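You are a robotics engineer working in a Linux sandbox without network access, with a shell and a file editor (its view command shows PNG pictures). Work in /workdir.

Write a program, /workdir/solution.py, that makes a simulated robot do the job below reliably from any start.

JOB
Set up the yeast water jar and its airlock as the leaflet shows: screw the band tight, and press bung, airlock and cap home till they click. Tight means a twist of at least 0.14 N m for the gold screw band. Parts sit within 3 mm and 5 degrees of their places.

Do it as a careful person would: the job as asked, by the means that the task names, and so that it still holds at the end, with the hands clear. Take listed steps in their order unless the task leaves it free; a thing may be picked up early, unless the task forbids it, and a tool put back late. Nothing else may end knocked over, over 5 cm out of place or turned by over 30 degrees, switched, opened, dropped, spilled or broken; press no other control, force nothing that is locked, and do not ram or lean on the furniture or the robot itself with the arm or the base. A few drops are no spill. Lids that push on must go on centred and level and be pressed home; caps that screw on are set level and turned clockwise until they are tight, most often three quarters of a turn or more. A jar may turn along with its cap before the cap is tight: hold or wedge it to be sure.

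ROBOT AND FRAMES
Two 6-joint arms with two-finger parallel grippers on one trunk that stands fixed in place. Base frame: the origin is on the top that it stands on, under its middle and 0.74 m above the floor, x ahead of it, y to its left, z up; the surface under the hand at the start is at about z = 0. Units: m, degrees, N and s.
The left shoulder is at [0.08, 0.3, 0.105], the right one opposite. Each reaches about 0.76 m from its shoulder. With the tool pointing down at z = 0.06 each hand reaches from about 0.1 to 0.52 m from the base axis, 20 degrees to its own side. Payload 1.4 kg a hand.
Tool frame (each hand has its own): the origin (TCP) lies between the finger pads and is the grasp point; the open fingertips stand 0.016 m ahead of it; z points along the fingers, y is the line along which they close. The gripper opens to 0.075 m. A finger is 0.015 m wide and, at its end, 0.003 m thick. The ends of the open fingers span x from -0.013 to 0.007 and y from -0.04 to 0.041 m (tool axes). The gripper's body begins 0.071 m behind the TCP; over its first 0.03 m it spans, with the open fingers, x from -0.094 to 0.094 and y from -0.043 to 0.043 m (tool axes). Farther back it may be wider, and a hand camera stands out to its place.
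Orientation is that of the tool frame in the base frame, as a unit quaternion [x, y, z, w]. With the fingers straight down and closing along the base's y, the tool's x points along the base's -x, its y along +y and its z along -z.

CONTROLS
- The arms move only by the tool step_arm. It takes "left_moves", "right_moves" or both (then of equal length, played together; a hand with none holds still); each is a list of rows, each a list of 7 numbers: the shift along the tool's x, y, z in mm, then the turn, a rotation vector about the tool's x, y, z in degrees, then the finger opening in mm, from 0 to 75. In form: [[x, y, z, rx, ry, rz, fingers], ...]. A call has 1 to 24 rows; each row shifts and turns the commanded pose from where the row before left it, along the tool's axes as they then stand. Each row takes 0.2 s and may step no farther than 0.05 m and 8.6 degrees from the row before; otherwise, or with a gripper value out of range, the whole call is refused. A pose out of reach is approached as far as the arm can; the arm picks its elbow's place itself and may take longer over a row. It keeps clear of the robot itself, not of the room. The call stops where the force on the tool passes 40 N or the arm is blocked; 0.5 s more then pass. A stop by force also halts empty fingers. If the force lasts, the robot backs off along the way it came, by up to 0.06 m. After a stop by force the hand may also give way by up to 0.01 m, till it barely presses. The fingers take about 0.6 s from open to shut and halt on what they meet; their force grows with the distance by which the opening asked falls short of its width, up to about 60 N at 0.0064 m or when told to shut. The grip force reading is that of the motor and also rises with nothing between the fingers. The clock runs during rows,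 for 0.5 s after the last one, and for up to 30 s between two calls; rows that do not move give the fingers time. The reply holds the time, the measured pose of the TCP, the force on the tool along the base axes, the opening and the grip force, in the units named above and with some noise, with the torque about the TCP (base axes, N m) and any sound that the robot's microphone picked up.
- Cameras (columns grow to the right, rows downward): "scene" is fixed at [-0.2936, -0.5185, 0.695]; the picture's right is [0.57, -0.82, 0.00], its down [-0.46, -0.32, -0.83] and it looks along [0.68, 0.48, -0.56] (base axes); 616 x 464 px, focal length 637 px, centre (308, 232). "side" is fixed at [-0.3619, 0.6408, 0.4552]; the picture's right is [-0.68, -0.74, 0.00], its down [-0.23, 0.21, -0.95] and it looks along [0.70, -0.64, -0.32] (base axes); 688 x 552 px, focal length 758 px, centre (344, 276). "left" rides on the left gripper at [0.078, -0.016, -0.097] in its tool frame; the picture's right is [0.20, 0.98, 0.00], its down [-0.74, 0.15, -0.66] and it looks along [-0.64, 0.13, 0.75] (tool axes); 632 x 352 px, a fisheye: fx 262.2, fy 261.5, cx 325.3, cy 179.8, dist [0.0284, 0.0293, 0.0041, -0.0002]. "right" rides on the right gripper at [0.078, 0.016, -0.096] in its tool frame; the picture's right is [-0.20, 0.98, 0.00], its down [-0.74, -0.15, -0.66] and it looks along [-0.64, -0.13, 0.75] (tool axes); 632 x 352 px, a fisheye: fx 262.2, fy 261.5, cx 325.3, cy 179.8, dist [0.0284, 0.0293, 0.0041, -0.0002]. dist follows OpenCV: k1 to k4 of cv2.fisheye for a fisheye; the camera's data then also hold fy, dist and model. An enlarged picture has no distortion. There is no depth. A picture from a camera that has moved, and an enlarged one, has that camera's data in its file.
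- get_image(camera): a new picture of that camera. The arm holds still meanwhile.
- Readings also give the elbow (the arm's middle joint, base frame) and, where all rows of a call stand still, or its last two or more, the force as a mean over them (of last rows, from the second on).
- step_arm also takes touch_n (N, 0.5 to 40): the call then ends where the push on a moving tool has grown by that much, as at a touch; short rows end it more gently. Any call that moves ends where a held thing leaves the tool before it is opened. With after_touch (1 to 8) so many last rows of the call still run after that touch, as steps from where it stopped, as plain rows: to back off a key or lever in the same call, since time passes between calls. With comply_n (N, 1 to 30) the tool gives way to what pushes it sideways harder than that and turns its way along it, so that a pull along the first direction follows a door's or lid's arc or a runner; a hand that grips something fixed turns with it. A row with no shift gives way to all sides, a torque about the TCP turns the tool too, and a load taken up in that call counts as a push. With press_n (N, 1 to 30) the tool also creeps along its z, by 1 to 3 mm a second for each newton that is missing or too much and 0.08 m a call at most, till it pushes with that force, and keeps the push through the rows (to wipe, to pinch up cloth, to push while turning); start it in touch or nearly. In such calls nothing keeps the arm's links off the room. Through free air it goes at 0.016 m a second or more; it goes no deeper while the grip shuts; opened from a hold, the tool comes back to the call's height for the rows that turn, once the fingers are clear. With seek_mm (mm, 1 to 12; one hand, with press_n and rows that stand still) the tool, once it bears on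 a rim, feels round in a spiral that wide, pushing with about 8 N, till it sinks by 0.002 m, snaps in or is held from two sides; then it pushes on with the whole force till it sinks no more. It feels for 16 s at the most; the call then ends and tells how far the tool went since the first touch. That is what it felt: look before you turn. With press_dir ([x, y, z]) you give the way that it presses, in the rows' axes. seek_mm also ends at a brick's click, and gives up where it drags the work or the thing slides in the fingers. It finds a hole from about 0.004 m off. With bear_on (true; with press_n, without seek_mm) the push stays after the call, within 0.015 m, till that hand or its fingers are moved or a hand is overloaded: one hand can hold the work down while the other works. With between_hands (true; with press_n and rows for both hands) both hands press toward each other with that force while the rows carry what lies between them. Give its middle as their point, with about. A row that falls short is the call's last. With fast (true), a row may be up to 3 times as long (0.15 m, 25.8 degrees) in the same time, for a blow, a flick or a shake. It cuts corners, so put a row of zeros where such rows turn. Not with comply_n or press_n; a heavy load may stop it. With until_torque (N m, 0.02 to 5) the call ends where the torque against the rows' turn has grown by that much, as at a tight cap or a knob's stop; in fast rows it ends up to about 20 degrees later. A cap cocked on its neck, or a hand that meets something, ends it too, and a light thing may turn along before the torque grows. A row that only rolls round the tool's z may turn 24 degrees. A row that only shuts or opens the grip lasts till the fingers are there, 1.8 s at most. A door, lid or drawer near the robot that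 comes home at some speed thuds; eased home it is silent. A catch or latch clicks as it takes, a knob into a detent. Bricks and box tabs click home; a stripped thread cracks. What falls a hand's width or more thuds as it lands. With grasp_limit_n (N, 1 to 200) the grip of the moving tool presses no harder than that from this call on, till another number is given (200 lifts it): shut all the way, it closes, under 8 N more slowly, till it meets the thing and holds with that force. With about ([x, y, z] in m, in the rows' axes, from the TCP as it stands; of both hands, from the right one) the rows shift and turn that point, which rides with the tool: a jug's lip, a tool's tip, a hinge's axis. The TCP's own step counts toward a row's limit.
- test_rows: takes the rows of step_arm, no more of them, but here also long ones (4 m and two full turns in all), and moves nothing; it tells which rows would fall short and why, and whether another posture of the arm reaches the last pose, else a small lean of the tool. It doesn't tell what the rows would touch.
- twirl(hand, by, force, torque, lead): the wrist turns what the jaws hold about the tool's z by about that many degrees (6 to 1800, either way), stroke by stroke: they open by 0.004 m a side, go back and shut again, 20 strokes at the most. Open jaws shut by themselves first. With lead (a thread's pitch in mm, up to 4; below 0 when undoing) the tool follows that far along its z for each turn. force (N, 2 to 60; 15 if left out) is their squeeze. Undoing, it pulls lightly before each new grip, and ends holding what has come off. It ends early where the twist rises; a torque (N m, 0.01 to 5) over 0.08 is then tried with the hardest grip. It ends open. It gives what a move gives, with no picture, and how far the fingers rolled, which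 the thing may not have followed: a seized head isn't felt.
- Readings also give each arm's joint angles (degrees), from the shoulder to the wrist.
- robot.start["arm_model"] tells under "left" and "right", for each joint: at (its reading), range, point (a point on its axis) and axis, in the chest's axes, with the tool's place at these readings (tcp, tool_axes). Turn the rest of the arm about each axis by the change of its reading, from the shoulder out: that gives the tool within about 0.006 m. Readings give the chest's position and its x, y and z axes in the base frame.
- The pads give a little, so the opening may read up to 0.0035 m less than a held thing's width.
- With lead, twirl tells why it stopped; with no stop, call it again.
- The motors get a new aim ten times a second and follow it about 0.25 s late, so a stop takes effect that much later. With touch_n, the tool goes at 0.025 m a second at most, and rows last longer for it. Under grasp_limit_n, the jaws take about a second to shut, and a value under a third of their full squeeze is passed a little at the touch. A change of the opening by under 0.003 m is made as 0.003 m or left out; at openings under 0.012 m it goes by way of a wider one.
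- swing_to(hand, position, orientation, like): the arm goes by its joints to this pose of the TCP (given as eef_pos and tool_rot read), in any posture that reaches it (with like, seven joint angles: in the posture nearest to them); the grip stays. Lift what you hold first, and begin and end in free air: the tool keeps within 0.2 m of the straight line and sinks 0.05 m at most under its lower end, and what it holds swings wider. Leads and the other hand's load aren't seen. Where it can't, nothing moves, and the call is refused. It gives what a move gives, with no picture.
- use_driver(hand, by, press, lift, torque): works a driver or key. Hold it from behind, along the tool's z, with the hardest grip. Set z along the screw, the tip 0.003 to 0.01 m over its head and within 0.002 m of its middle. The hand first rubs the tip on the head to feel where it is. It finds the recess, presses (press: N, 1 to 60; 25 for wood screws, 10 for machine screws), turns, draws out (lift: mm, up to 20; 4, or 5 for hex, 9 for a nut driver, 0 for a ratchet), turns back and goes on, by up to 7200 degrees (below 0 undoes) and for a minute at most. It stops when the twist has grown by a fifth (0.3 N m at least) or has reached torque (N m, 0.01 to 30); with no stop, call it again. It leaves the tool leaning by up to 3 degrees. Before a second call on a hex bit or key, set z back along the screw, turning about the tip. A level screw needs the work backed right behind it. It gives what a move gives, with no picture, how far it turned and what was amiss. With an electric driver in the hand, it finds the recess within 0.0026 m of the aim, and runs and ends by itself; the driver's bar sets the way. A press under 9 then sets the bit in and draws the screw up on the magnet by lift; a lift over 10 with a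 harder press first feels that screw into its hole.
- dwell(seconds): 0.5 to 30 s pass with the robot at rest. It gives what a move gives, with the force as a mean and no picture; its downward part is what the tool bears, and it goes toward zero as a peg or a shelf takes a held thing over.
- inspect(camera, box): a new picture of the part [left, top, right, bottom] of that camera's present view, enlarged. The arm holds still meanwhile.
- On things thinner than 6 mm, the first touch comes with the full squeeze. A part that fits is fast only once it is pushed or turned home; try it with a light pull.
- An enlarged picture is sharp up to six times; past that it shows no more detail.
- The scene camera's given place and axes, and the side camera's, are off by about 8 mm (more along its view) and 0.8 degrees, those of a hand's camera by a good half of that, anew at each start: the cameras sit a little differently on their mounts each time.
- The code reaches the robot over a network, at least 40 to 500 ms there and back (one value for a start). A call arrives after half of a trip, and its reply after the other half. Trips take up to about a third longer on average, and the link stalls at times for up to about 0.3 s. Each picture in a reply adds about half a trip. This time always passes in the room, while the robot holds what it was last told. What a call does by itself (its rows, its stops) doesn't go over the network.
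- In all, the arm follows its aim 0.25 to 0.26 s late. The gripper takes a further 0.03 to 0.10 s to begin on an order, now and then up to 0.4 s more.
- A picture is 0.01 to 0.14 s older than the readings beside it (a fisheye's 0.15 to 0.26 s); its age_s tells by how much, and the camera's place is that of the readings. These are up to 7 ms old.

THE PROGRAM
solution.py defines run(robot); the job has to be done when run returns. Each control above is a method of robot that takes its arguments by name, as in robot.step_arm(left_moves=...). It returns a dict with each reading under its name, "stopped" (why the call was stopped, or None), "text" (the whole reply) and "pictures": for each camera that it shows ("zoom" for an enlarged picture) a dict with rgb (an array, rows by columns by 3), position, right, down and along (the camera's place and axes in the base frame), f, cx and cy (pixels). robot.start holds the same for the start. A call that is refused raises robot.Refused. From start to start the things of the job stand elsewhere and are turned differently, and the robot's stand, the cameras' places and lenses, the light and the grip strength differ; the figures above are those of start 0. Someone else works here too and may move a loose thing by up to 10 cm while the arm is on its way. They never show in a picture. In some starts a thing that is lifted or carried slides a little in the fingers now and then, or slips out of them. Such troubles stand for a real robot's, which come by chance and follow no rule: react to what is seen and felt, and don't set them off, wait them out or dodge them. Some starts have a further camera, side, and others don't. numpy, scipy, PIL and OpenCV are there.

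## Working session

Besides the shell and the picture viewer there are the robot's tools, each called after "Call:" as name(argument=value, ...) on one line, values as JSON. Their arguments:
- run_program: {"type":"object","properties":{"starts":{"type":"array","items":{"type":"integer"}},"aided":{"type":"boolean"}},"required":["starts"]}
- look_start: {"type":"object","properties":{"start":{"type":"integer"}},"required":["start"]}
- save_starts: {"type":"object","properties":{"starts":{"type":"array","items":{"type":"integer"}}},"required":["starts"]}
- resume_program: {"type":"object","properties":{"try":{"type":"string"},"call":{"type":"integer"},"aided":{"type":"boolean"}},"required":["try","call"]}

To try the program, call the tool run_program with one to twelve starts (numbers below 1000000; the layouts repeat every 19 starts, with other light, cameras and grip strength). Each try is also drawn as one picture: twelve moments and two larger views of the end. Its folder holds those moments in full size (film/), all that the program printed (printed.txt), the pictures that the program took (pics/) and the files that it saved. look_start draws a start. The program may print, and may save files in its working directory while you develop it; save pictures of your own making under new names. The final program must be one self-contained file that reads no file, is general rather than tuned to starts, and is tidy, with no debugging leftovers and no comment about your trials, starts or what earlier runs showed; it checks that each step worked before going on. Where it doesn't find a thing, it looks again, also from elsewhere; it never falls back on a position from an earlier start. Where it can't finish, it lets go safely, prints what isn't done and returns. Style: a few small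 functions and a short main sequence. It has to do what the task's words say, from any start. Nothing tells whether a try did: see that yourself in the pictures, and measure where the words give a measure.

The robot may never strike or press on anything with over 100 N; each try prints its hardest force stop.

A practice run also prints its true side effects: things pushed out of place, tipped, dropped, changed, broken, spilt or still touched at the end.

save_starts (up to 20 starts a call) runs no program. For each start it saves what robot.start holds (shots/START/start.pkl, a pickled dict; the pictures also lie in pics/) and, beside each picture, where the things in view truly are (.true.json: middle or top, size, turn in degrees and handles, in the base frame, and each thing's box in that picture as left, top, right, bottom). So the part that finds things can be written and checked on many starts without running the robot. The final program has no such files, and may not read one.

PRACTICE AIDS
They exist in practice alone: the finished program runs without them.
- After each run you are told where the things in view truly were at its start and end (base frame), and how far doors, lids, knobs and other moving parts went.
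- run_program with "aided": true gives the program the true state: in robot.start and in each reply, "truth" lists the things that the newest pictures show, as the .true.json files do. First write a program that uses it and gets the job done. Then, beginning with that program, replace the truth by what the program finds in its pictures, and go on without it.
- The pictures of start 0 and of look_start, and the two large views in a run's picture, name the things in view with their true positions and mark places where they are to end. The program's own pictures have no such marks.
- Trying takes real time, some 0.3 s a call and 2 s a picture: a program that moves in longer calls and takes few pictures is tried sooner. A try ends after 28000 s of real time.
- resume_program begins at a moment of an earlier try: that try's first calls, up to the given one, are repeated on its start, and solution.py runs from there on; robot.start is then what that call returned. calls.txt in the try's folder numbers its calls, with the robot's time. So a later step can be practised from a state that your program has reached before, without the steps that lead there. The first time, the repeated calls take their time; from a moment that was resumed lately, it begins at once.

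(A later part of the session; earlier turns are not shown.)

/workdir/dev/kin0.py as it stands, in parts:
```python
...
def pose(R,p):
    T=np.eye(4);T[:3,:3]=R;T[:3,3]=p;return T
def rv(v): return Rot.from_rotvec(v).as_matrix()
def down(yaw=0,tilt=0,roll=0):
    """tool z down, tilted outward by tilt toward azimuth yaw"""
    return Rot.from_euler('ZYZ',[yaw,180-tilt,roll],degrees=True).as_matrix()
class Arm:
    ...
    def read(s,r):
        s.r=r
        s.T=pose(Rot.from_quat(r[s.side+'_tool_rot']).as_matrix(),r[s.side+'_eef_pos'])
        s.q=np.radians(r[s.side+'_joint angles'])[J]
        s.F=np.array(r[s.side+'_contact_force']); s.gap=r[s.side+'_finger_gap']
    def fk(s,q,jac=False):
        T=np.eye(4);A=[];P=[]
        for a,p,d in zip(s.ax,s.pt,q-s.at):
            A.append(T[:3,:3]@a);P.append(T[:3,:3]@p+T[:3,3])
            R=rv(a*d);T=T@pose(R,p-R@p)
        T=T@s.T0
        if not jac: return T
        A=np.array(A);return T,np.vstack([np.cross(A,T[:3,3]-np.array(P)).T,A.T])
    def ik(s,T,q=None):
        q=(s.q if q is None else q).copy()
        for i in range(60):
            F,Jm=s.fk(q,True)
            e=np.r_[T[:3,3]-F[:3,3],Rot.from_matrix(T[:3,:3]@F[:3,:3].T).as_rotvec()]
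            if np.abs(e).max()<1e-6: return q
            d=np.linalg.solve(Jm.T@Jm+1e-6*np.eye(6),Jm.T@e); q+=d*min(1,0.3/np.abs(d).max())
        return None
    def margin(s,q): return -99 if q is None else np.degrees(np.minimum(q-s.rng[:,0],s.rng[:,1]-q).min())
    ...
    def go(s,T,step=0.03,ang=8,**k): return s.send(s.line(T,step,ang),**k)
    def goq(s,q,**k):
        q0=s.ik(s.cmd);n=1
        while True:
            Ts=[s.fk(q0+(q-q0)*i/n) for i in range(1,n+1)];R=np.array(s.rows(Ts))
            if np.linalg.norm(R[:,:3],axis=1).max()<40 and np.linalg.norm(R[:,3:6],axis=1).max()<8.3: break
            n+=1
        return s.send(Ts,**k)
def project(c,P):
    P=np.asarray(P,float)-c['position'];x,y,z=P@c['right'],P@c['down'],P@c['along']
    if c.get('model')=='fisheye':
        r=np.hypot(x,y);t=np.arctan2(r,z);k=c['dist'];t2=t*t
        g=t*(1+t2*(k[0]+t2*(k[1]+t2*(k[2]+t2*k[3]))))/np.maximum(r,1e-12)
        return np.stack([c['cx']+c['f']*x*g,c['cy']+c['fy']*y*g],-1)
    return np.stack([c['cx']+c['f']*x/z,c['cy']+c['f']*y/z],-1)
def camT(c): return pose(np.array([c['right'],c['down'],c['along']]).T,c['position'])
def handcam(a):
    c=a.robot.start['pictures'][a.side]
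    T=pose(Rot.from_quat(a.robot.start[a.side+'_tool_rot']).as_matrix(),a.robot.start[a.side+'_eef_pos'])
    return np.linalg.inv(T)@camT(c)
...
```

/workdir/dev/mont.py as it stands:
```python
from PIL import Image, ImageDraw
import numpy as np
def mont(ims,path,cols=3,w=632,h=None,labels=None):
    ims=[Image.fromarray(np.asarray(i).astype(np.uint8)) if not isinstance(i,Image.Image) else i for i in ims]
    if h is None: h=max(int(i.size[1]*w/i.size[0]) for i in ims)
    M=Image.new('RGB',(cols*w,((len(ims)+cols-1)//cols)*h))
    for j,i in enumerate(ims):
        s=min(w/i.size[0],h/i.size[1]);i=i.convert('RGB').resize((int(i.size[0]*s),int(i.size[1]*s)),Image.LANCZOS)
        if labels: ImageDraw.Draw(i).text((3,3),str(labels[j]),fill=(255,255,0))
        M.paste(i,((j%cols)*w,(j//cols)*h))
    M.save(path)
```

View /workdir/pics/m.png

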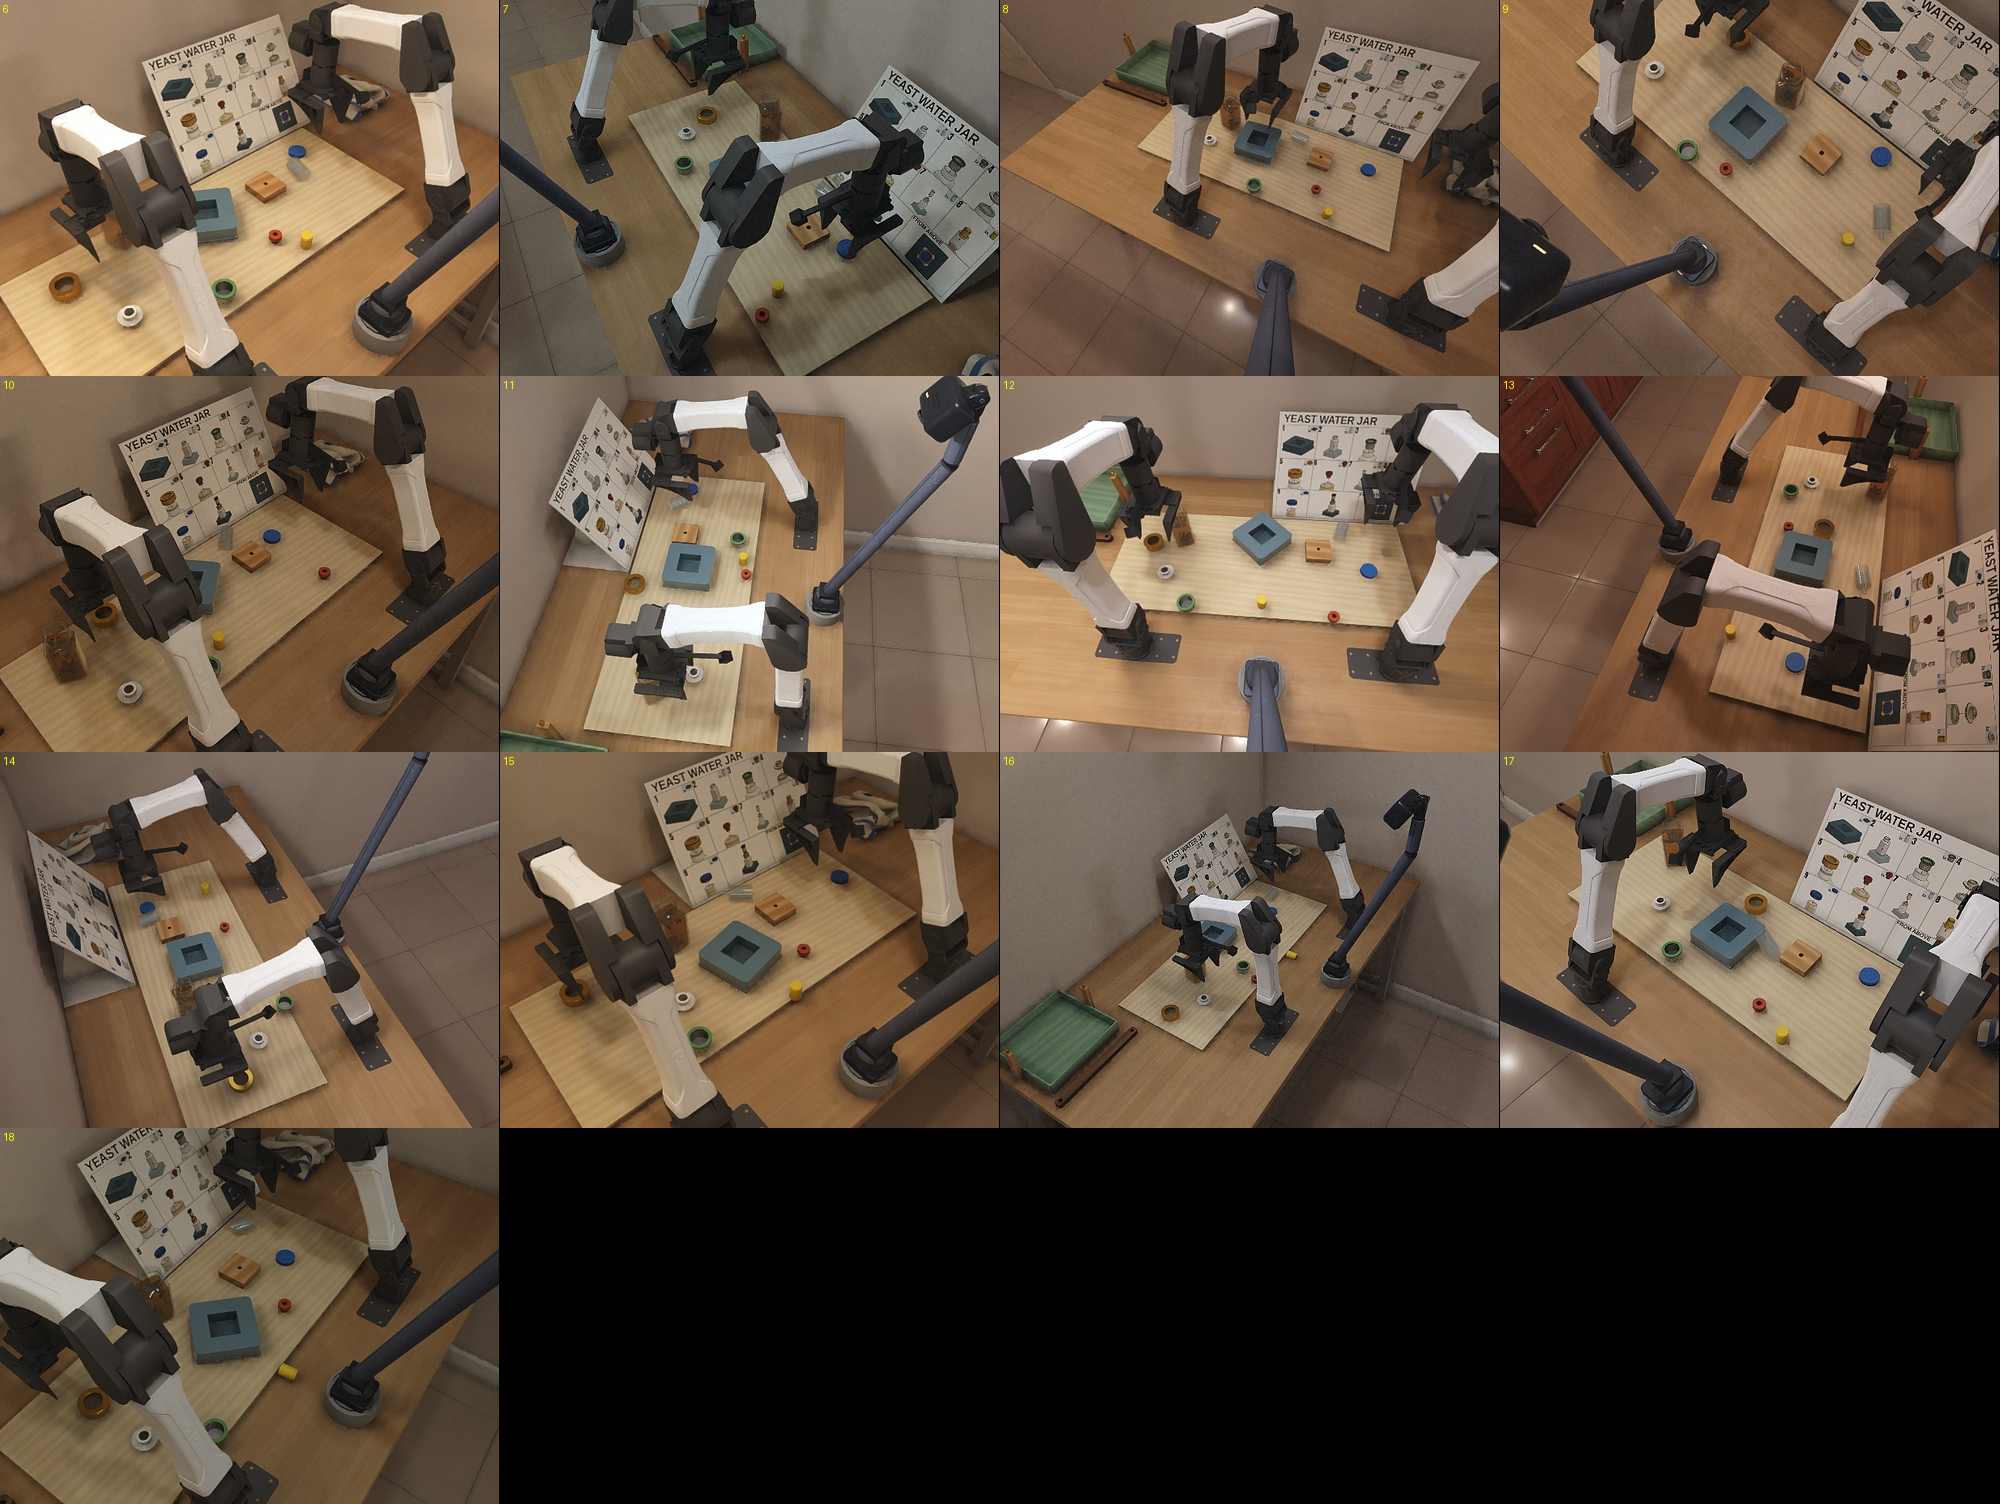

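```bash
cd /workdir; cat > dev/vis0.py <<'E'
import numpy as np, cv2
from scipy.spatial.transform import Rotation as Rot
from scipy.optimize import least_squares
from scipy.ndimage import map_coordinates
from kin0 import pose, rv, project, camT
def tf(T,P): return P@T[:3,:3].T+T[:3,3]
def delta(x): return pose(rv(x[3:6]),x[:3])
def withT(c,T):
    c=dict(c);c.update(position=T[:3,3],right=T[:3,0],down=T[:3,1],along=T[:3,2]);return c
class Solid:
    """closed profile of (r, z, core) in mm: a core square (half size cx,cy) grown by r"""
    def __init__(s,prof,clear=False,skip=(),core=None):
        p=np.array([list(v)+[0]*(3-len(v)) for v in prof],float)/1000
        s.p=p;s.clear=clear;s.skip=skip;s.asp=np.array(core if core else [1,1.])
    def inside(s,P):
        ins=np.zeros(P.shape[:-1],bool);z=P[...,2];a=np.abs(P[...,:2])
        for (r0,z0,c0),(r1,z1,c1) in zip(s.p,np.roll(s.p,-1,0)):
            if z0==z1: continue
            t=(z-z0)/(z1-z0);m=(t>=0)&(t<1)
            d=a-((c0+t*(c1-c0))[...,None])*s.asp
            dist=np.linalg.norm(np.maximum(d,0),axis=-1)+np.minimum(d.max(-1),0)
            ins^=m&(dist<r0+t*(r1-r0)-1e-4)
        return ins
    def samples(s,eye,step):
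        """rows: vertex a, vertex b, t, angle, corner sx, sy, kind (0 arc, 1 side, 2 generator)"""
        out=[];n=len(s.p)
        for i,(r,z,c) in enumerate(s.p):
            if r+c>0 and i not in s.skip:
                k=int(2*np.pi*r/step/4+.5)*4
                for a in (np.arange(k)+.5)*2*np.pi/max(k,1): out.append((i,i,0,a,np.sign(np.cos(a)),np.sign(np.sin(a)),0))
                for a,ax in ((0,1),(np.pi/2,0),(np.pi,1),(1.5*np.pi,0)):
                    k=int(2*c*s.asp[ax]/step)
                    for t in (np.arange(k)+.5)/max(k,1)*2-1:
                        out.append((i,i,0,a,*((np.cos(a),t) if ax else (t,np.sin(a))),1))
            j=(i+1)%n;r1,z1,c1=s.p[j];k=int(abs(z1-z)/step+.3)
            if k==0 or r+c==0 or r1+c1==0: continue
            for sx,sy in ([(1,1),(1,-1),(-1,1),(-1,-1)] if c>0 else [(0,0)]):
                e=eye[:2]-np.array([sx,sy])*c*s.asp
                if r==0: A=[0]
                else:
                    v=(r+(r1-r)*(eye[2]-z)/(z1-z))/np.linalg.norm(e)
                    if abs(v)>=1: continue
                    A=[a for a in np.arctan2(e[1],e[0])+np.array([-1,1])*np.arccos(v) if sx*np.cos(a)>=0 and sy*np.sin(a)>=0]
                for a in A:
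                    for t in (np.arange(k)+.5)/k: out.append((i,j,t,a,sx,sy,2))
        return np.array(out)
    def points(s,S):
        i,j=S[:,0].astype(int),S[:,1].astype(int);t,a=S[:,2:3],S[:,3]
        def at(v): return np.c_[v[:,0]*np.cos(a)+v[:,2]*S[:,4]*s.asp[0],v[:,0]*np.sin(a)+v[:,2]*S[:,5]*s.asp[1],v[:,1]]
        A,B=at(s.p[i]),at(s.p[j]);D=np.where(S[:,6:7]==2,B-A,np.c_[-np.sin(a),np.cos(a),0*a])
        return A+t*(B-A),D/np.linalg.norm(D,axis=1)[:,None]
def visible(P,eye,things):
    d=eye-P;d/=np.linalg.norm(d,axis=1)[:,None]
    t=np.r_[np.arange(.0006,.02,.0008),np.arange(.02,.15,.003)]
    Q=P[:,None]+d[:,None]*t[:,None];ok=np.ones(len(P),bool)
    for sol,T in things:
        if not sol.clear: ok&=~sol.inside(tf(np.linalg.inv(T),Q)).any(1)
    return ok
def edges(c,sol,T,others=(),px=7):
    eye=tf(np.linalg.inv(T),c['position']);step=px*np.linalg.norm(eye)/c['f']
    S=sol.samples(eye,step);P,D=sol.points(S);P=tf(T,P);D=D@T[:3,:3].T
    u=project(c,P);H,W=c['rgb'].shape[:2]
    ok=(u[:,0]>4)&(u[:,0]<W-5)&(u[:,1]>4)&(u[:,1]<H-5)&((P-c['position'])@c['along']>0.01)
    if c.get('model')=='fisheye': ok&=np.hypot(u[:,0]-c['cx'],u[:,1]-c['cy'])<300
    ok[ok]=visible(P[ok],c['position'],[(sol,T)]+list(others))
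    t=project(c,P+1e-4*D)-u;t/=np.linalg.norm(t,axis=1)[:,None]+1e-12
    return S[ok],u[ok],np.c_[-t[:,1],t[:,0]][ok]
def profile(c,u,n,L):
    if 'lg' not in c: c['lg']=np.log(cv2.GaussianBlur(c['rgb'].astype(np.float32),(0,0),0.8)+40)
    s=np.arange(-L-1,L+1.01,.5);t=np.c_[n[:,1],-n[:,0]]
    acc=0
    for o in (-2,0,2):
        X=(u[:,None]+s[:,None]*n[:,None]+o*t[:,None]-OFF).astype(np.float32)
        acc=acc+cv2.remap(c['lg'],X[...,0],X[...,1],cv2.INTER_LINEAR,borderMode=cv2.BORDER_REPLICATE)/3
    g=(acc[:,2:]-acc[:,:-2]);m=g.mean(-1,keepdims=True)
    return s[1:-1],np.sqrt((m[...,0])**2+4*((g-m)**2).sum(-1))
OFF=0.5
def match(c,u,n,L):
    s,g=profile(c,u,n,L)
    pk=np.zeros_like(g);pk[:,1:-1]=np.where((g[:,1:-1]>=g[:,:-2])&(g[:,1:-1]>g[:,2:]),g[:,1:-1],0)
    sc=pk/(pk+0.03)*np.exp(-0.5*(s/(0.6*L))**2);k=np.clip(sc.argmax(1),1,len(s)-2);i=np.arange(len(u))
    a,b,d=g[i,k-1],g[i,k],g[i,k+1]
    off=s[k]+0.25*(a-d)/np.minimum(a-2*b+d,-1e-9)
    w=np.where(pk[i,k]>0.006,(b/(b+0.02))**2,0)
    return np.where(w>0,off,0),w
def fit(build,x0,sig,Ls=(12,8,5,3,2,2),px=7):
    """build(x) -> list of (camera, [(solid, T)])"""
    x=np.array(x0,float);x0=x.copy();sig=np.array(sig,float)
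    for L in Ls:
        obs=[]
        for c,things in build(x):
            for k,(sol,T) in enumerate(things):
                S,u,n=edges(c,sol,T,[t for j,t in enumerate(things) if j!=k],px)
                if len(S): off,w=match(c,u,n,L);obs.append((S,u+n*off[:,None],n,w))
                else: obs.append(None)
        def res(x):
            out=[];it=iter(obs)
            for c,things in build(x):
                for sol,T in things:
                    o=next(it)
                    if o is not None: out.append(((project(c,tf(T,sol.points(o[0])[0]))-o[1])*o[2]).sum(1))
            return np.concatenate(out)
        w0=np.concatenate([o[3] for o in obs if o is not None])
        r=res(x);Jm=np.array([(res(x+np.eye(len(x))[i]*1e-6)-r)/1e-6 for i in range(len(x))]).T
        d=np.zeros(len(x))
        for sc in (L,L/2,L/4,L/4,L/5):
            w=w0/(1+((r+Jm@d)/sc)**2)**2/sc**2
            Hs=Jm.T@(Jm*w[:,None])+np.diag(1/sig**2)
            d=-np.linalg.solve(Hs,Jm.T@(w*r)+(x-x0)/sig**2)
        x+=d
    e=r+Jm@d
    return x,np.sqrt(np.diag(np.linalg.inv(Hs))),((np.abs(e)<0.7)&(w0>0.1)).mean()
def draw(c,things,scale=1,px=5):
    im=cv2.resize(c['rgb'],None,fx=scale,fy=scale,interpolation=cv2.INTER_CUBIC).copy()
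    for k,(sol,T) in enumerate(things):
        S,u,n=edges(c,sol,T,[t for j,t in enumerate(things) if j!=k],px)
        for p in (u*scale).astype(int): im[p[1],p[0]]=(0,255,255)
    return im
E
cat > dev/dims.py <<'E'
import sys;sys.path.insert(0,'/workdir/dev')
from vis0 import *
from mont import *
import pickle,glob,json
o=pickle.load(open(glob.glob('/workdir/runs/005*/views.pkl')[0],'rb'))+pickle.load(open(glob.glob('/workdir/runs/004*/views.pkl')[0],'rb'))
th={t['name']:t for t in json.load(open('/workdir/shots/0/pics/000_scene.true.json'))['things']}
def unrolled(c,P,size=0.08,ppm=10):
    """the picture on a vertical plane through P facing the camera"""
    d=np.array(P)-c['position'];d/=np.linalg.norm(d);r=np.cross(d,[0,0,1.]);r/=np.linalg.norm(r);up=np.cross(r,d)
    n=int(size*1000*ppm);g=(np.arange(n)-n/2)/ppm/1000
    X=np.array(P)+g[None,:,None]*r-g[:,None,None]*up
    u=(project(c,X)-.5).astype(np.float32)
    im=cv2.remap(c['rgb'],u[...,0],u[...,1],cv2.INTER_CUBIC)
    return im,np.degrees(np.arcsin(-d[2]))
if __name__=='__main__':
    ims=[];lab=[]
    for i in (2,13,14,15,16,18):
        im,e=unrolled(o[i][4],th[o[i][0]]['centre'],0.08,8);im=im.copy()
        for k in range(0,640,40):
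            for j in range(0,640,40): im[k,j]=(0,255,255)
        ims.append(im);lab.append((o[i][0],round(e,1)))
    mont(ims,'/workdir/pics/w.png',cols=3,w=640,labels=lab)
E
python3 dev/dims.py
```

```text
(no output)
```

View /workdir/pics/w.png

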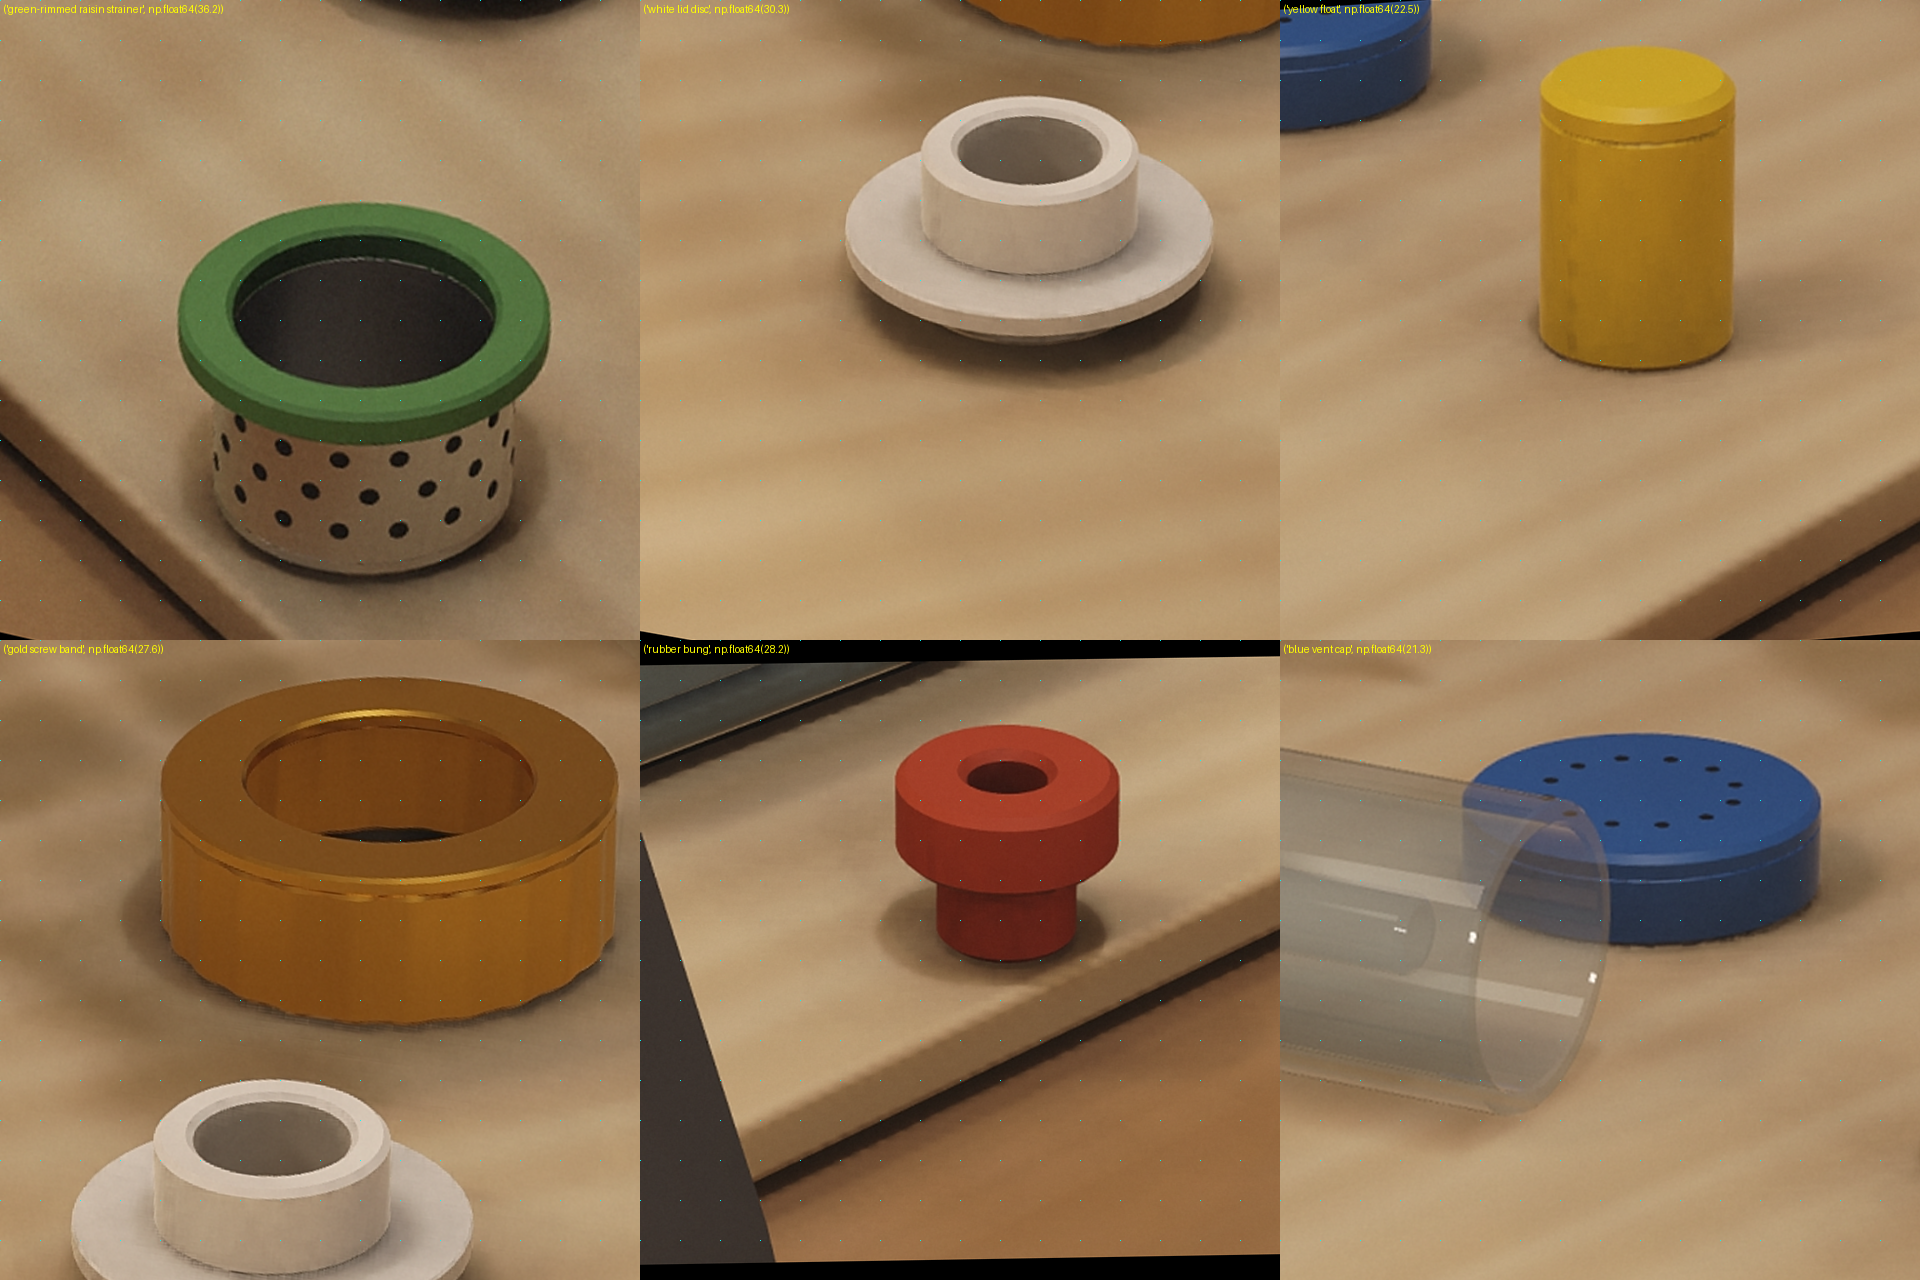

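```bash
cd /workdir; cat > solution.py <<'E'
import sys;sys.path.insert(0,'/workdir/dev')
from kin0 import *
def run(robot):
    th={t['name']:t for t in robot.start['truth']}
    out=[];rng=np.random.default_rng(1)
    S=np.array(th['blue jar stand']['centre'])
    arms=Arm(robot,'left'),Arm(robot,'right')
    park=lambda a:a.ik(pose(down(0,30),[0.26,a.pt[0][1],0.25]),a.at)
    for a in arms:
        a.go(pose(a.cmd[:3,:3],a.cmd[:3,3]+[-0.03,0,0.02]));a.goq(park(a))
    for a in arms:
        n=0;X=handcam(a)
        while n<26:
            p=np.array([rng.uniform(0.15,0.44),rng.uniform(-0.25,0.2),rng.uniform(0.11,0.28)])
            az=np.degrees(np.arctan2(p[1]-a.pt[0][1],p[0]-0.06))
            R=down(az+rng.uniform(-50,50),rng.uniform(-10,60),rng.uniform(-70,70))
            T=pose(R,p);C=T@X
            c=dict(robot.start['pictures'][a.side]);c.update(position=C[:3,3],right=C[:3,0],down=C[:3,1],along=C[:3,2])
            u=project(c,S)
            if not(120<u[0]<510 and 40<u[1]<150) or C[2,3]<0.12: continue
            q=a.ik(T,a.at)
            if a.margin(q)<3: continue
            q0=a.ik(a.cmd);P=np.array([a.fk(q0+(q-q0)*t)[:3,3] for t in np.linspace(0,1,10)])
            if P[:,2].min()<0.10 or P[:,0].max()>0.46: continue
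            n+=1
            for rep in range(2 if n%3==0 else 1):
                if rep: a.goq(q+np.radians(3)*np.sign(q-q0)*[1,1,1,0.7,1,1])
                a.goq(q);a.read(robot.dwell(seconds=0.5))
                r=robot.get_image(camera=a.side)
                out.append((a.side,q,q0 if not rep else q+np.sign(q-q0),a.r,r['pictures'][a.side],r['truth']))
        a.goq(park(a))
    pickle.dump((robot.start,out),open('views.pkl','wb'))
E
```

```text
(no output)
```

Call:
run_program(starts=[3,22,41], aided=true)

```text
start 3: the program ran to its end; ended at 286 s after 226 calls; force stops 0; side effects: none; picture: runs/006_start3/film.png
truly, at the start (base frame, m): blue jar stand middle [0.3, 0.02, 0.032], turned -90.0 degrees; yeast water jar middle [0.419, 0.35, 0.075], turned 46.0 degrees; green-rimmed raisin strainer middle [0.151, 0.224, 0.027], turned 55.0 degrees; white lid disc middle [0.26, 0.28, 0.022], turned -90.0 degrees; yellow float middle [0.158, -0.029, 0.03], turned -53.0 degrees; gold screw band middle [0.424, 0.053, 0.022], turned 73.0 degrees; rubber bung middle [0.155, 0.07, 0.024], turned -165.0 degrees; clear airlock middle [0.451, -0.173, 0.031], turned -15.0 degrees; blue vent cap middle [0.316, -0.306, 0.018], turned 171.0 degrees; airlock rest middle [0.36, -0.145, 0.023], turned -90.0 degrees; airlock leaflet middle [0.595, -0.22, 0.133], turned -90.0 degrees; airlock board middle [0.32, 0.02, 0.006], turned -90.0 degrees; napkin middle [0.498, -0.616, 0.026], its own corners [[0.425, -0.544, 0.001], [0.481, -0.668, 0.001], [0.45, -0.709, 0.01], [0.64, -0.55, 0.003]], 23% lying open; dark trug handle middle [0.375, 0.64, 0.008], turned -90.0 degrees
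truly, at the end (base frame, m): blue jar stand middle [0.3, 0.02, 0.032], turned -90.0 degrees; yeast water jar middle [0.419, 0.35, 0.075], turned 46.0 degrees; green-rimmed raisin strainer middle [0.151, 0.224, 0.027], turned 55.0 degrees; white lid disc middle [0.26, 0.28, 0.022], turned -90.0 degrees; yellow float middle [0.158, -0.029, 0.03], turned -53.0 degrees; gold screw band middle [0.424, 0.053, 0.022], turned 73.0 degrees; rubber bung middle [0.155, 0.07, 0.024], turned -165.0 degrees; clear airlock middle [0.451, -0.173, 0.031], turned -15.0 degrees; blue vent cap middle [0.316, -0.306, 0.018], turned 171.0 degrees; airlock rest middle [0.36, -0.145, 0.023], turned -90.0 degrees; airlock leaflet middle [0.595, -0.22, 0.133], turned -90.0 degrees; airlock board middle [0.32, 0.02, 0.006], turned -90.0 degrees; dark trug handle middle [0.375, 0.64, 0.008], turned -90.0 degrees

start 22: the program ran to its end; ended at 249 s after 226 calls; force stops 0; side effects: none; picture: runs/006_start22/film.png
truly, at the start (base frame, m): blue jar stand middle [0.3, 0.02, 0.032], turned -90.0 degrees; yeast water jar middle [0.419, 0.35, 0.075], turned 46.0 degrees; green-rimmed raisin strainer middle [0.151, 0.224, 0.027], turned 55.0 degrees; white lid disc middle [0.26, 0.28, 0.022], turned -90.0 degrees; yellow float middle [0.158, -0.029, 0.03], turned -53.0 degrees; gold screw band middle [0.424, 0.053, 0.022], turned 73.0 degrees; rubber bung middle [0.155, 0.07, 0.024], turned -165.0 degrees; clear airlock middle [0.451, -0.173, 0.031], turned -15.0 degrees; blue vent cap middle [0.316, -0.306, 0.018], turned 171.0 degrees; airlock rest middle [0.36, -0.145, 0.023], turned -90.0 degrees; airlock leaflet middle [0.595, -0.22, 0.133], turned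 -90.0 degrees; airlock board middle [0.32, 0.02, 0.006], turned -90.0 degrees; napkin middle [0.498, -0.616, 0.026], its own corners [[0.425, -0.544, 0.001], [0.481, -0.668, 0.001], [0.45, -0.709, 0.01], [0.64, -0.55, 0.003]], 23% lying open; dark trug handle middle [0.375, 0.64, 0.008], turned -90.0 degrees
truly, at the end (base frame, m): blue jar stand middle [0.3, 0.02, 0.032], turned -90.0 degrees; yeast water jar middle [0.419, 0.35, 0.075], turned 46.0 degrees; green-rimmed raisin strainer middle [0.151, 0.224, 0.027], turned 55.0 degrees; white lid disc middle [0.26, 0.28, 0.022], turned -90.0 degrees; yellow float middle [0.158, -0.029, 0.03], turned -53.0 degrees; gold screw band middle [0.424, 0.053, 0.022], turned 73.0 degrees; rubber bung middle [0.155, 0.07, 0.024], turned -165.0 degrees; clear airlock middle [0.451, -0.173, 0.031], turned -15.0 degrees; blue vent cap middle [0.316, -0.306, 0.018], turned 171.0 degrees; airlock rest middle [0.36, -0.145, 0.023], turned -90.0 degrees; airlock leaflet middle [0.595, -0.22, 0.133], turned -90.0 degrees; airlock board middle [0.32, 0.02, 0.006], turned -90.0 degrees; dark trug handle middle [0.375, 0.64, 0.008], turned -90.0 degrees

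start 41: the program ran to its end; ended at 241 s after 226 calls; force stops 0; side effects: none; picture: runs/006_start41/film.png
truly, at the start (base frame, m): blue jar stand middle [0.3, 0.02, 0.032], turned -90.0 degrees; yeast water jar middle [0.419, 0.35, 0.075], turned 46.0 degrees; green-rimmed raisin strainer middle [0.151, 0.224, 0.027], turned 55.0 degrees; white lid disc middle [0.26, 0.28, 0.022], turned -90.0 degrees; yellow float middle [0.158, -0.029, 0.03], turned -53.0 degrees; gold screw band middle [0.424, 0.053, 0.022], turned 73.0 degrees; rubber bung middle [0.155, 0.07, 0.024], turned -165.0 degrees; clear airlock middle [0.451, -0.173, 0.031], turned -15.0 degrees; blue vent cap middle [0.316, -0.306, 0.018], turned 171.0 degrees; airlock rest middle [0.36, -0.145, 0.023], turned -90.0 degrees; airlock leaflet middle [0.595, -0.22, 0.133], turned -90.0 degrees; airlock board middle [0.32, 0.02, 0.006], turned -90.0 degrees; napkin middle [0.498, -0.616, 0.026], its own corners [[0.425, -0.544, 0.001], [0.481, -0.668, 0.001], [0.45, -0.709, 0.01], [0.64, -0.55, 0.003]], 23% lying open; dark trug handle middle [0.375, 0.64, 0.008], turned -90.0 degrees
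truly, at the end (base frame, m): blue jar stand middle [0.3, 0.02, 0.032], turned -90.0 degrees; yeast water jar middle [0.419, 0.35, 0.075], turned 46.0 degrees; green-rimmed raisin strainer middle [0.151, 0.224, 0.027], turned 55.0 degrees; white lid disc middle [0.26, 0.28, 0.022], turned -90.0 degrees; yellow float middle [0.158, -0.029, 0.03], turned -53.0 degrees; gold screw band middle [0.424, 0.053, 0.022], turned 73.0 degrees; rubber bung middle [0.155, 0.07, 0.024], turned -165.0 degrees; clear airlock middle [0.451, -0.173, 0.031], turned -15.0 degrees; blue vent cap middle [0.316, -0.306, 0.018], turned 171.0 degrees; airlock rest middle [0.36, -0.145, 0.023], turned -90.0 degrees; airlock leaflet middle [0.595, -0.22, 0.133], turned -90.0 degrees; airlock board middle [0.32, 0.02, 0.006], turned -90.0 degrees; dark trug handle middle [0.375, 0.64, 0.008], turned -90.0 degrees
```

```bash
cd /workdir; ls runs; cat runs/00[678]*/printed.txt
```

```text
002_start1
003_start0
004_start0
005_start0
006_start22
006_start3
006_start41
```

```bash
cd /workdir; cat > dev/shapes0.py <<'E'
from vis0 import *
def stand(sock=30.5,depth=30,cr=12,h=63): return Solid([(0,0,0),(cr,0,h-cr),(cr,40,h-cr),(0,40,sock),(0,40-depth,sock),(0,40-depth,0)],skip=(1,))
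rest=Solid([(0,0,0),(2,0,33),(2,22,33),(5.5,22,0),(5.5,2,0),(0,2,0)],skip=(1,))
board=Solid([(0,0,0),(1,0,169),(1,12,169),(0,12,0)],core=(1,419/169),skip=(1,))
def at(x,y,z,yaw=0): return pose(rv([0,0,np.radians(yaw)]),[x,y,z])
E
cat > dev/c1.py <<'E'
import sys;sys.path.insert(0,'/workdir/dev')
from shapes0 import *
from mont import *
import pickle
st,o=pickle.load(open('/workdir/runs/006_start3/views.pkl','rb'))
W=[(stand(),at(.3,.02,.012)),(rest,at(.36,-.145,.012)),(board,at(.32,.02,0))]
mont([draw(x[4],W,1,3) for x in o[::6]],'/workdir/pics/w.png',cols=3)
E
python3 dev/c1.py
```

```text
(no output)
```

View /workdir/pics/w.png

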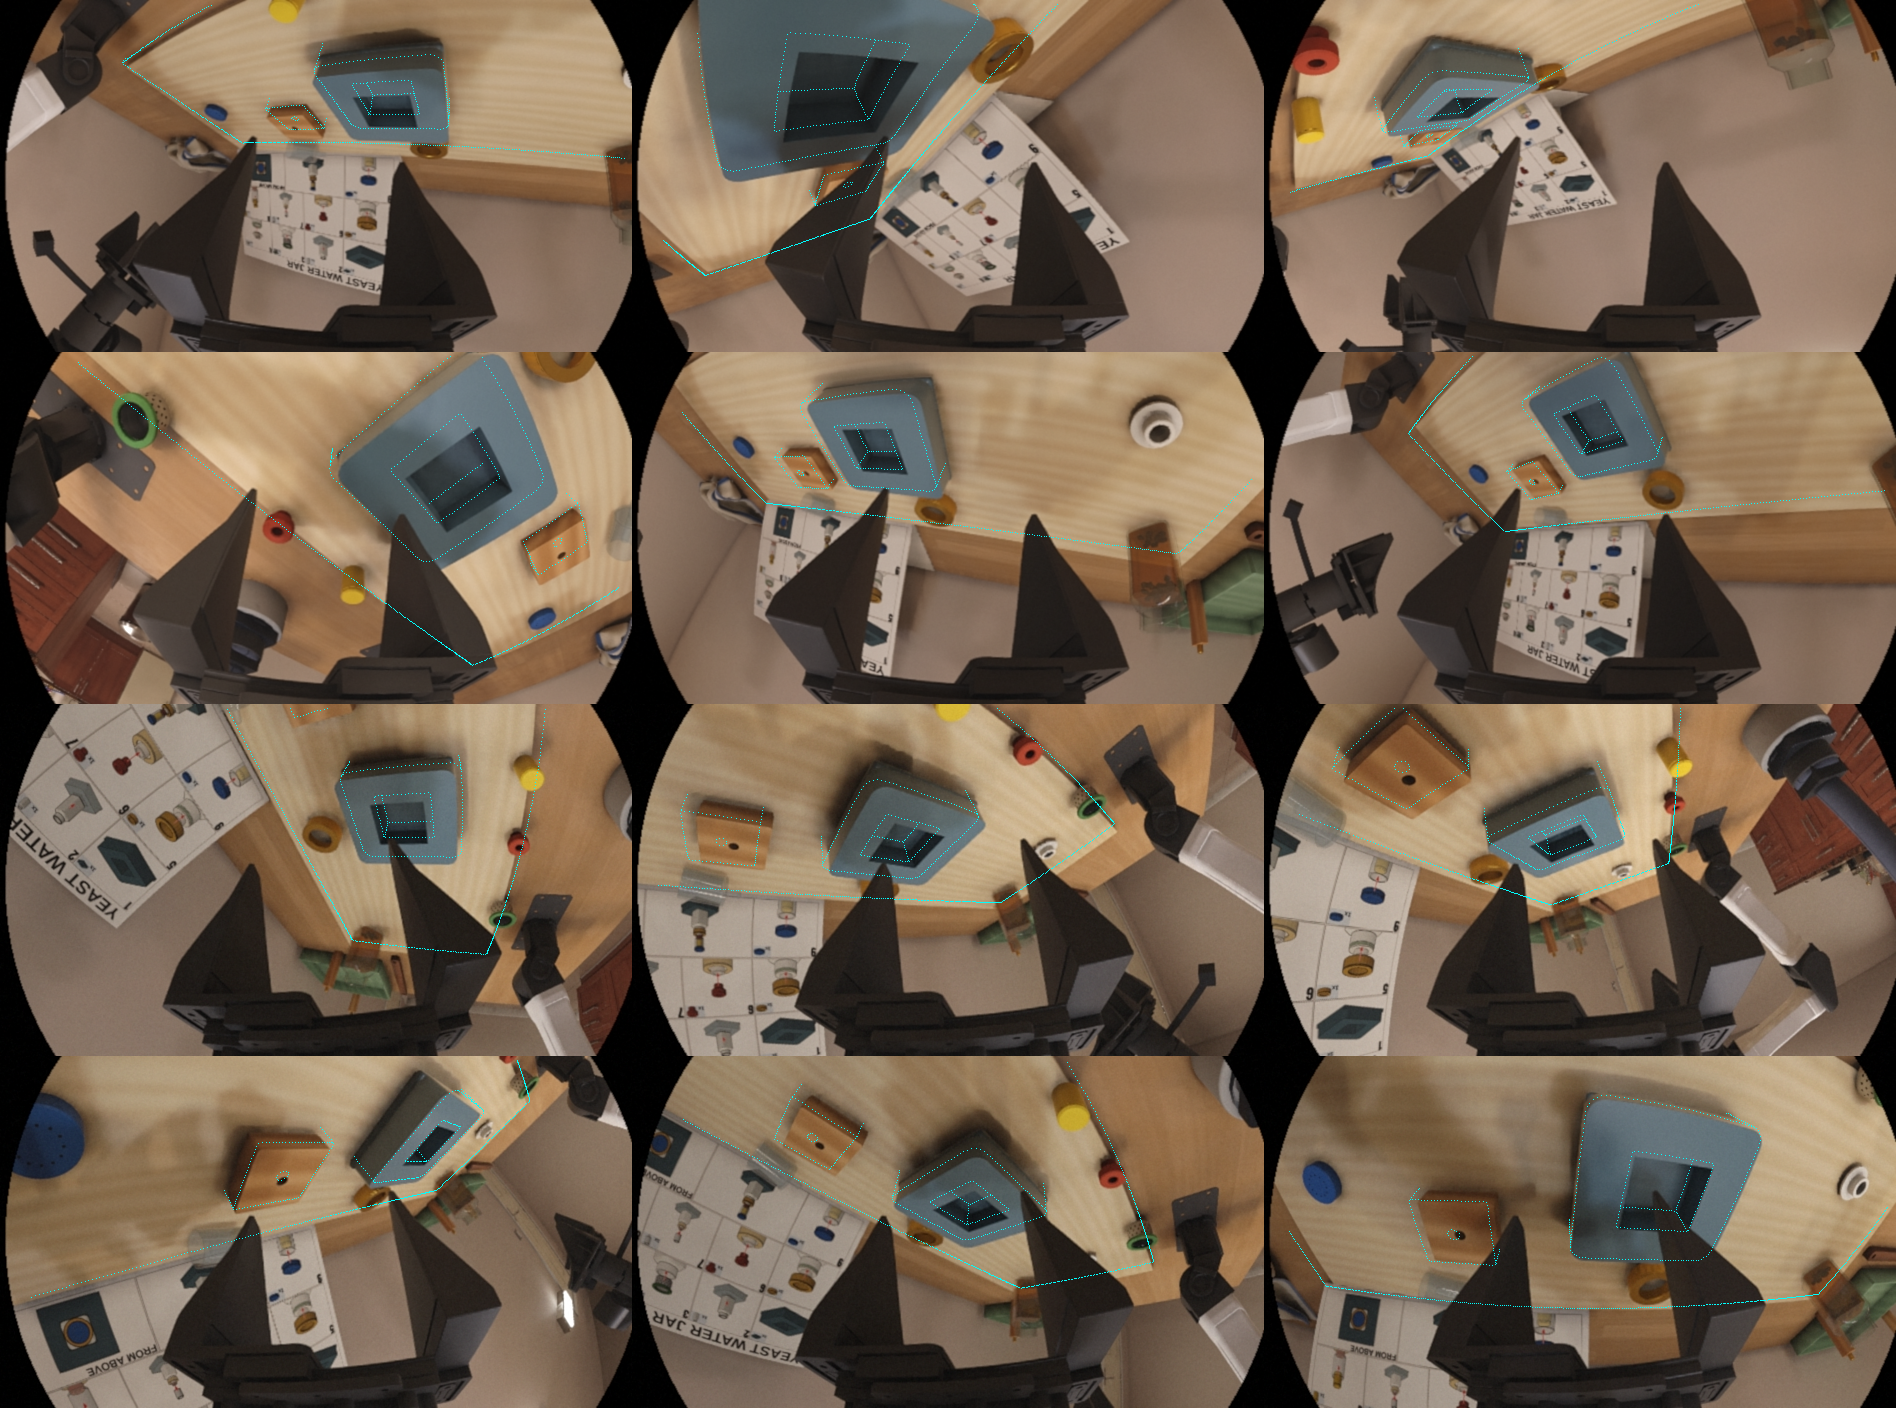

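```bash
cd /workdir; cat >> dev/vis0.py <<'E'
def shift_search(c,u,n,R,step=1,blur=1.0):
    lg=np.log(cv2.GaussianBlur(c['rgb'].astype(np.float32),(0,0),blur)+40)
    m=lg.mean(-1,keepdims=True);f=np.dstack([m,2*(lg-m)])
    gx,gy=cv2.Sobel(f,-1,1,0)/8*blur,cv2.Sobel(f,-1,0,1)/8*blur
    xx,yy,xy=(gx*gx).sum(-1),(gy*gy).sum(-1),(gx*gy).sum(-1);e=xx+yy+0.015**2
    A,B=np.pad((xx-yy)/e,R+1),np.pad(2*xy/e,R+1)
    sc=0
    for (x,y),(a,b) in zip(u.astype(int)+1,n):
        sl=np.s_[y:y+2*R+1:step,x:x+2*R+1:step]
        sc=sc+np.maximum((a*a-b*b)*A[sl]+2*a*b*B[sl],0)**2
    j,i=np.unravel_index(sc.argmax(),sc.shape)
    return np.array([i*step-R,j*step-R]),sc.max()/len(u)
def rays(c,u):
    u=np.asarray(u,float);x=(u[...,0]-c['cx'])/c['f'];y=(u[...,1]-c['cy'])/c.get('fy',c['f']);z=np.ones_like(x)
    if c.get('model')=='fisheye':
        d=np.hypot(x,y)+1e-12;t=d.copy();k=c['dist']
        for i in range(12): t2=t*t;t=0.5*t+0.5*d/(1+t2*(k[0]+t2*(k[1]+t2*(k[2]+t2*k[3]))))
        x,y,z=x/d*np.sin(t),y/d*np.sin(t),np.cos(t)
    v=np.stack([x,y,z],-1)@camT(c)[:3,:3].T
    return v/np.linalg.norm(v,axis=-1,keepdims=True)
def shifted(c,things,R,blur=1.5):
    """camera turned so that the model lies on the picture"""
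    E=[edges(c,s,T,px=5) for s,T in things];u=np.vstack([e[1] for e in E]);n=np.vstack([e[2] for e in E])
    d,sc=shift_search(c,u,n,R,1,blur);m=u.mean(0)
    T=camT(c);T[:3,:3]=rv(np.cross(rays(c,m+d),rays(c,m)))@T[:3,:3]
    return withT(c,T)
E
cat > dev/c2.py <<'E'
import sys;sys.path.insert(0,'/workdir/dev')
from shapes0 import *
from dims import o,th
from mont import *
T=at(.335,.037,.012,177)
cs=[shifted(o[i][4],[(stand(30.5,30,12,64),T)],60,3) for i in (0,10,19,28,29)]
def build(x):
    s=stand(x[0]*1e3,x[1]*1e3,x[2]*1e3,65)
    return [(c,[(s,T@delta(x[3+6*i:9+6*i]))]) for i,c in enumerate(cs)]
x,sd,q=fit(build,[.0305,.03,.012]+[0]*30,[.002,.005,.005]+[.01,.01,.01,.03,.03,.03]*5,Ls=(20,16,12,8,5,3,2,2))
print(x[:3]*1e3,sd[:3]*1e3,q);print(np.round(x[3:].reshape(-1,6)*[1e3,1e3,1e3,57,57,57],1))
mont([draw(c,t,1,3) for c,t in build(x)],'/workdir/pics/w.png',cols=3)
E
python3 dev/c2.py
```

```text
[29.71835386 27.40554398 12.48418673] [0.01392227 0.03324881 0.06634272] 0.8952380952380953
[[-4.4 -5.1 -4.9 -0.3  0.  -0.5]
 [-4.4  3.5 -2.5 -0.4  0.  -0.2]
 [-4.7  3.1 -0.6 -0.4  0.1 -0.1]
 [-4.9  1.  -5.7 -1.3 -0.4 -0.8]
 [-6.   2.4 -3.4 -1.6 -0.5 -0.1]]
```

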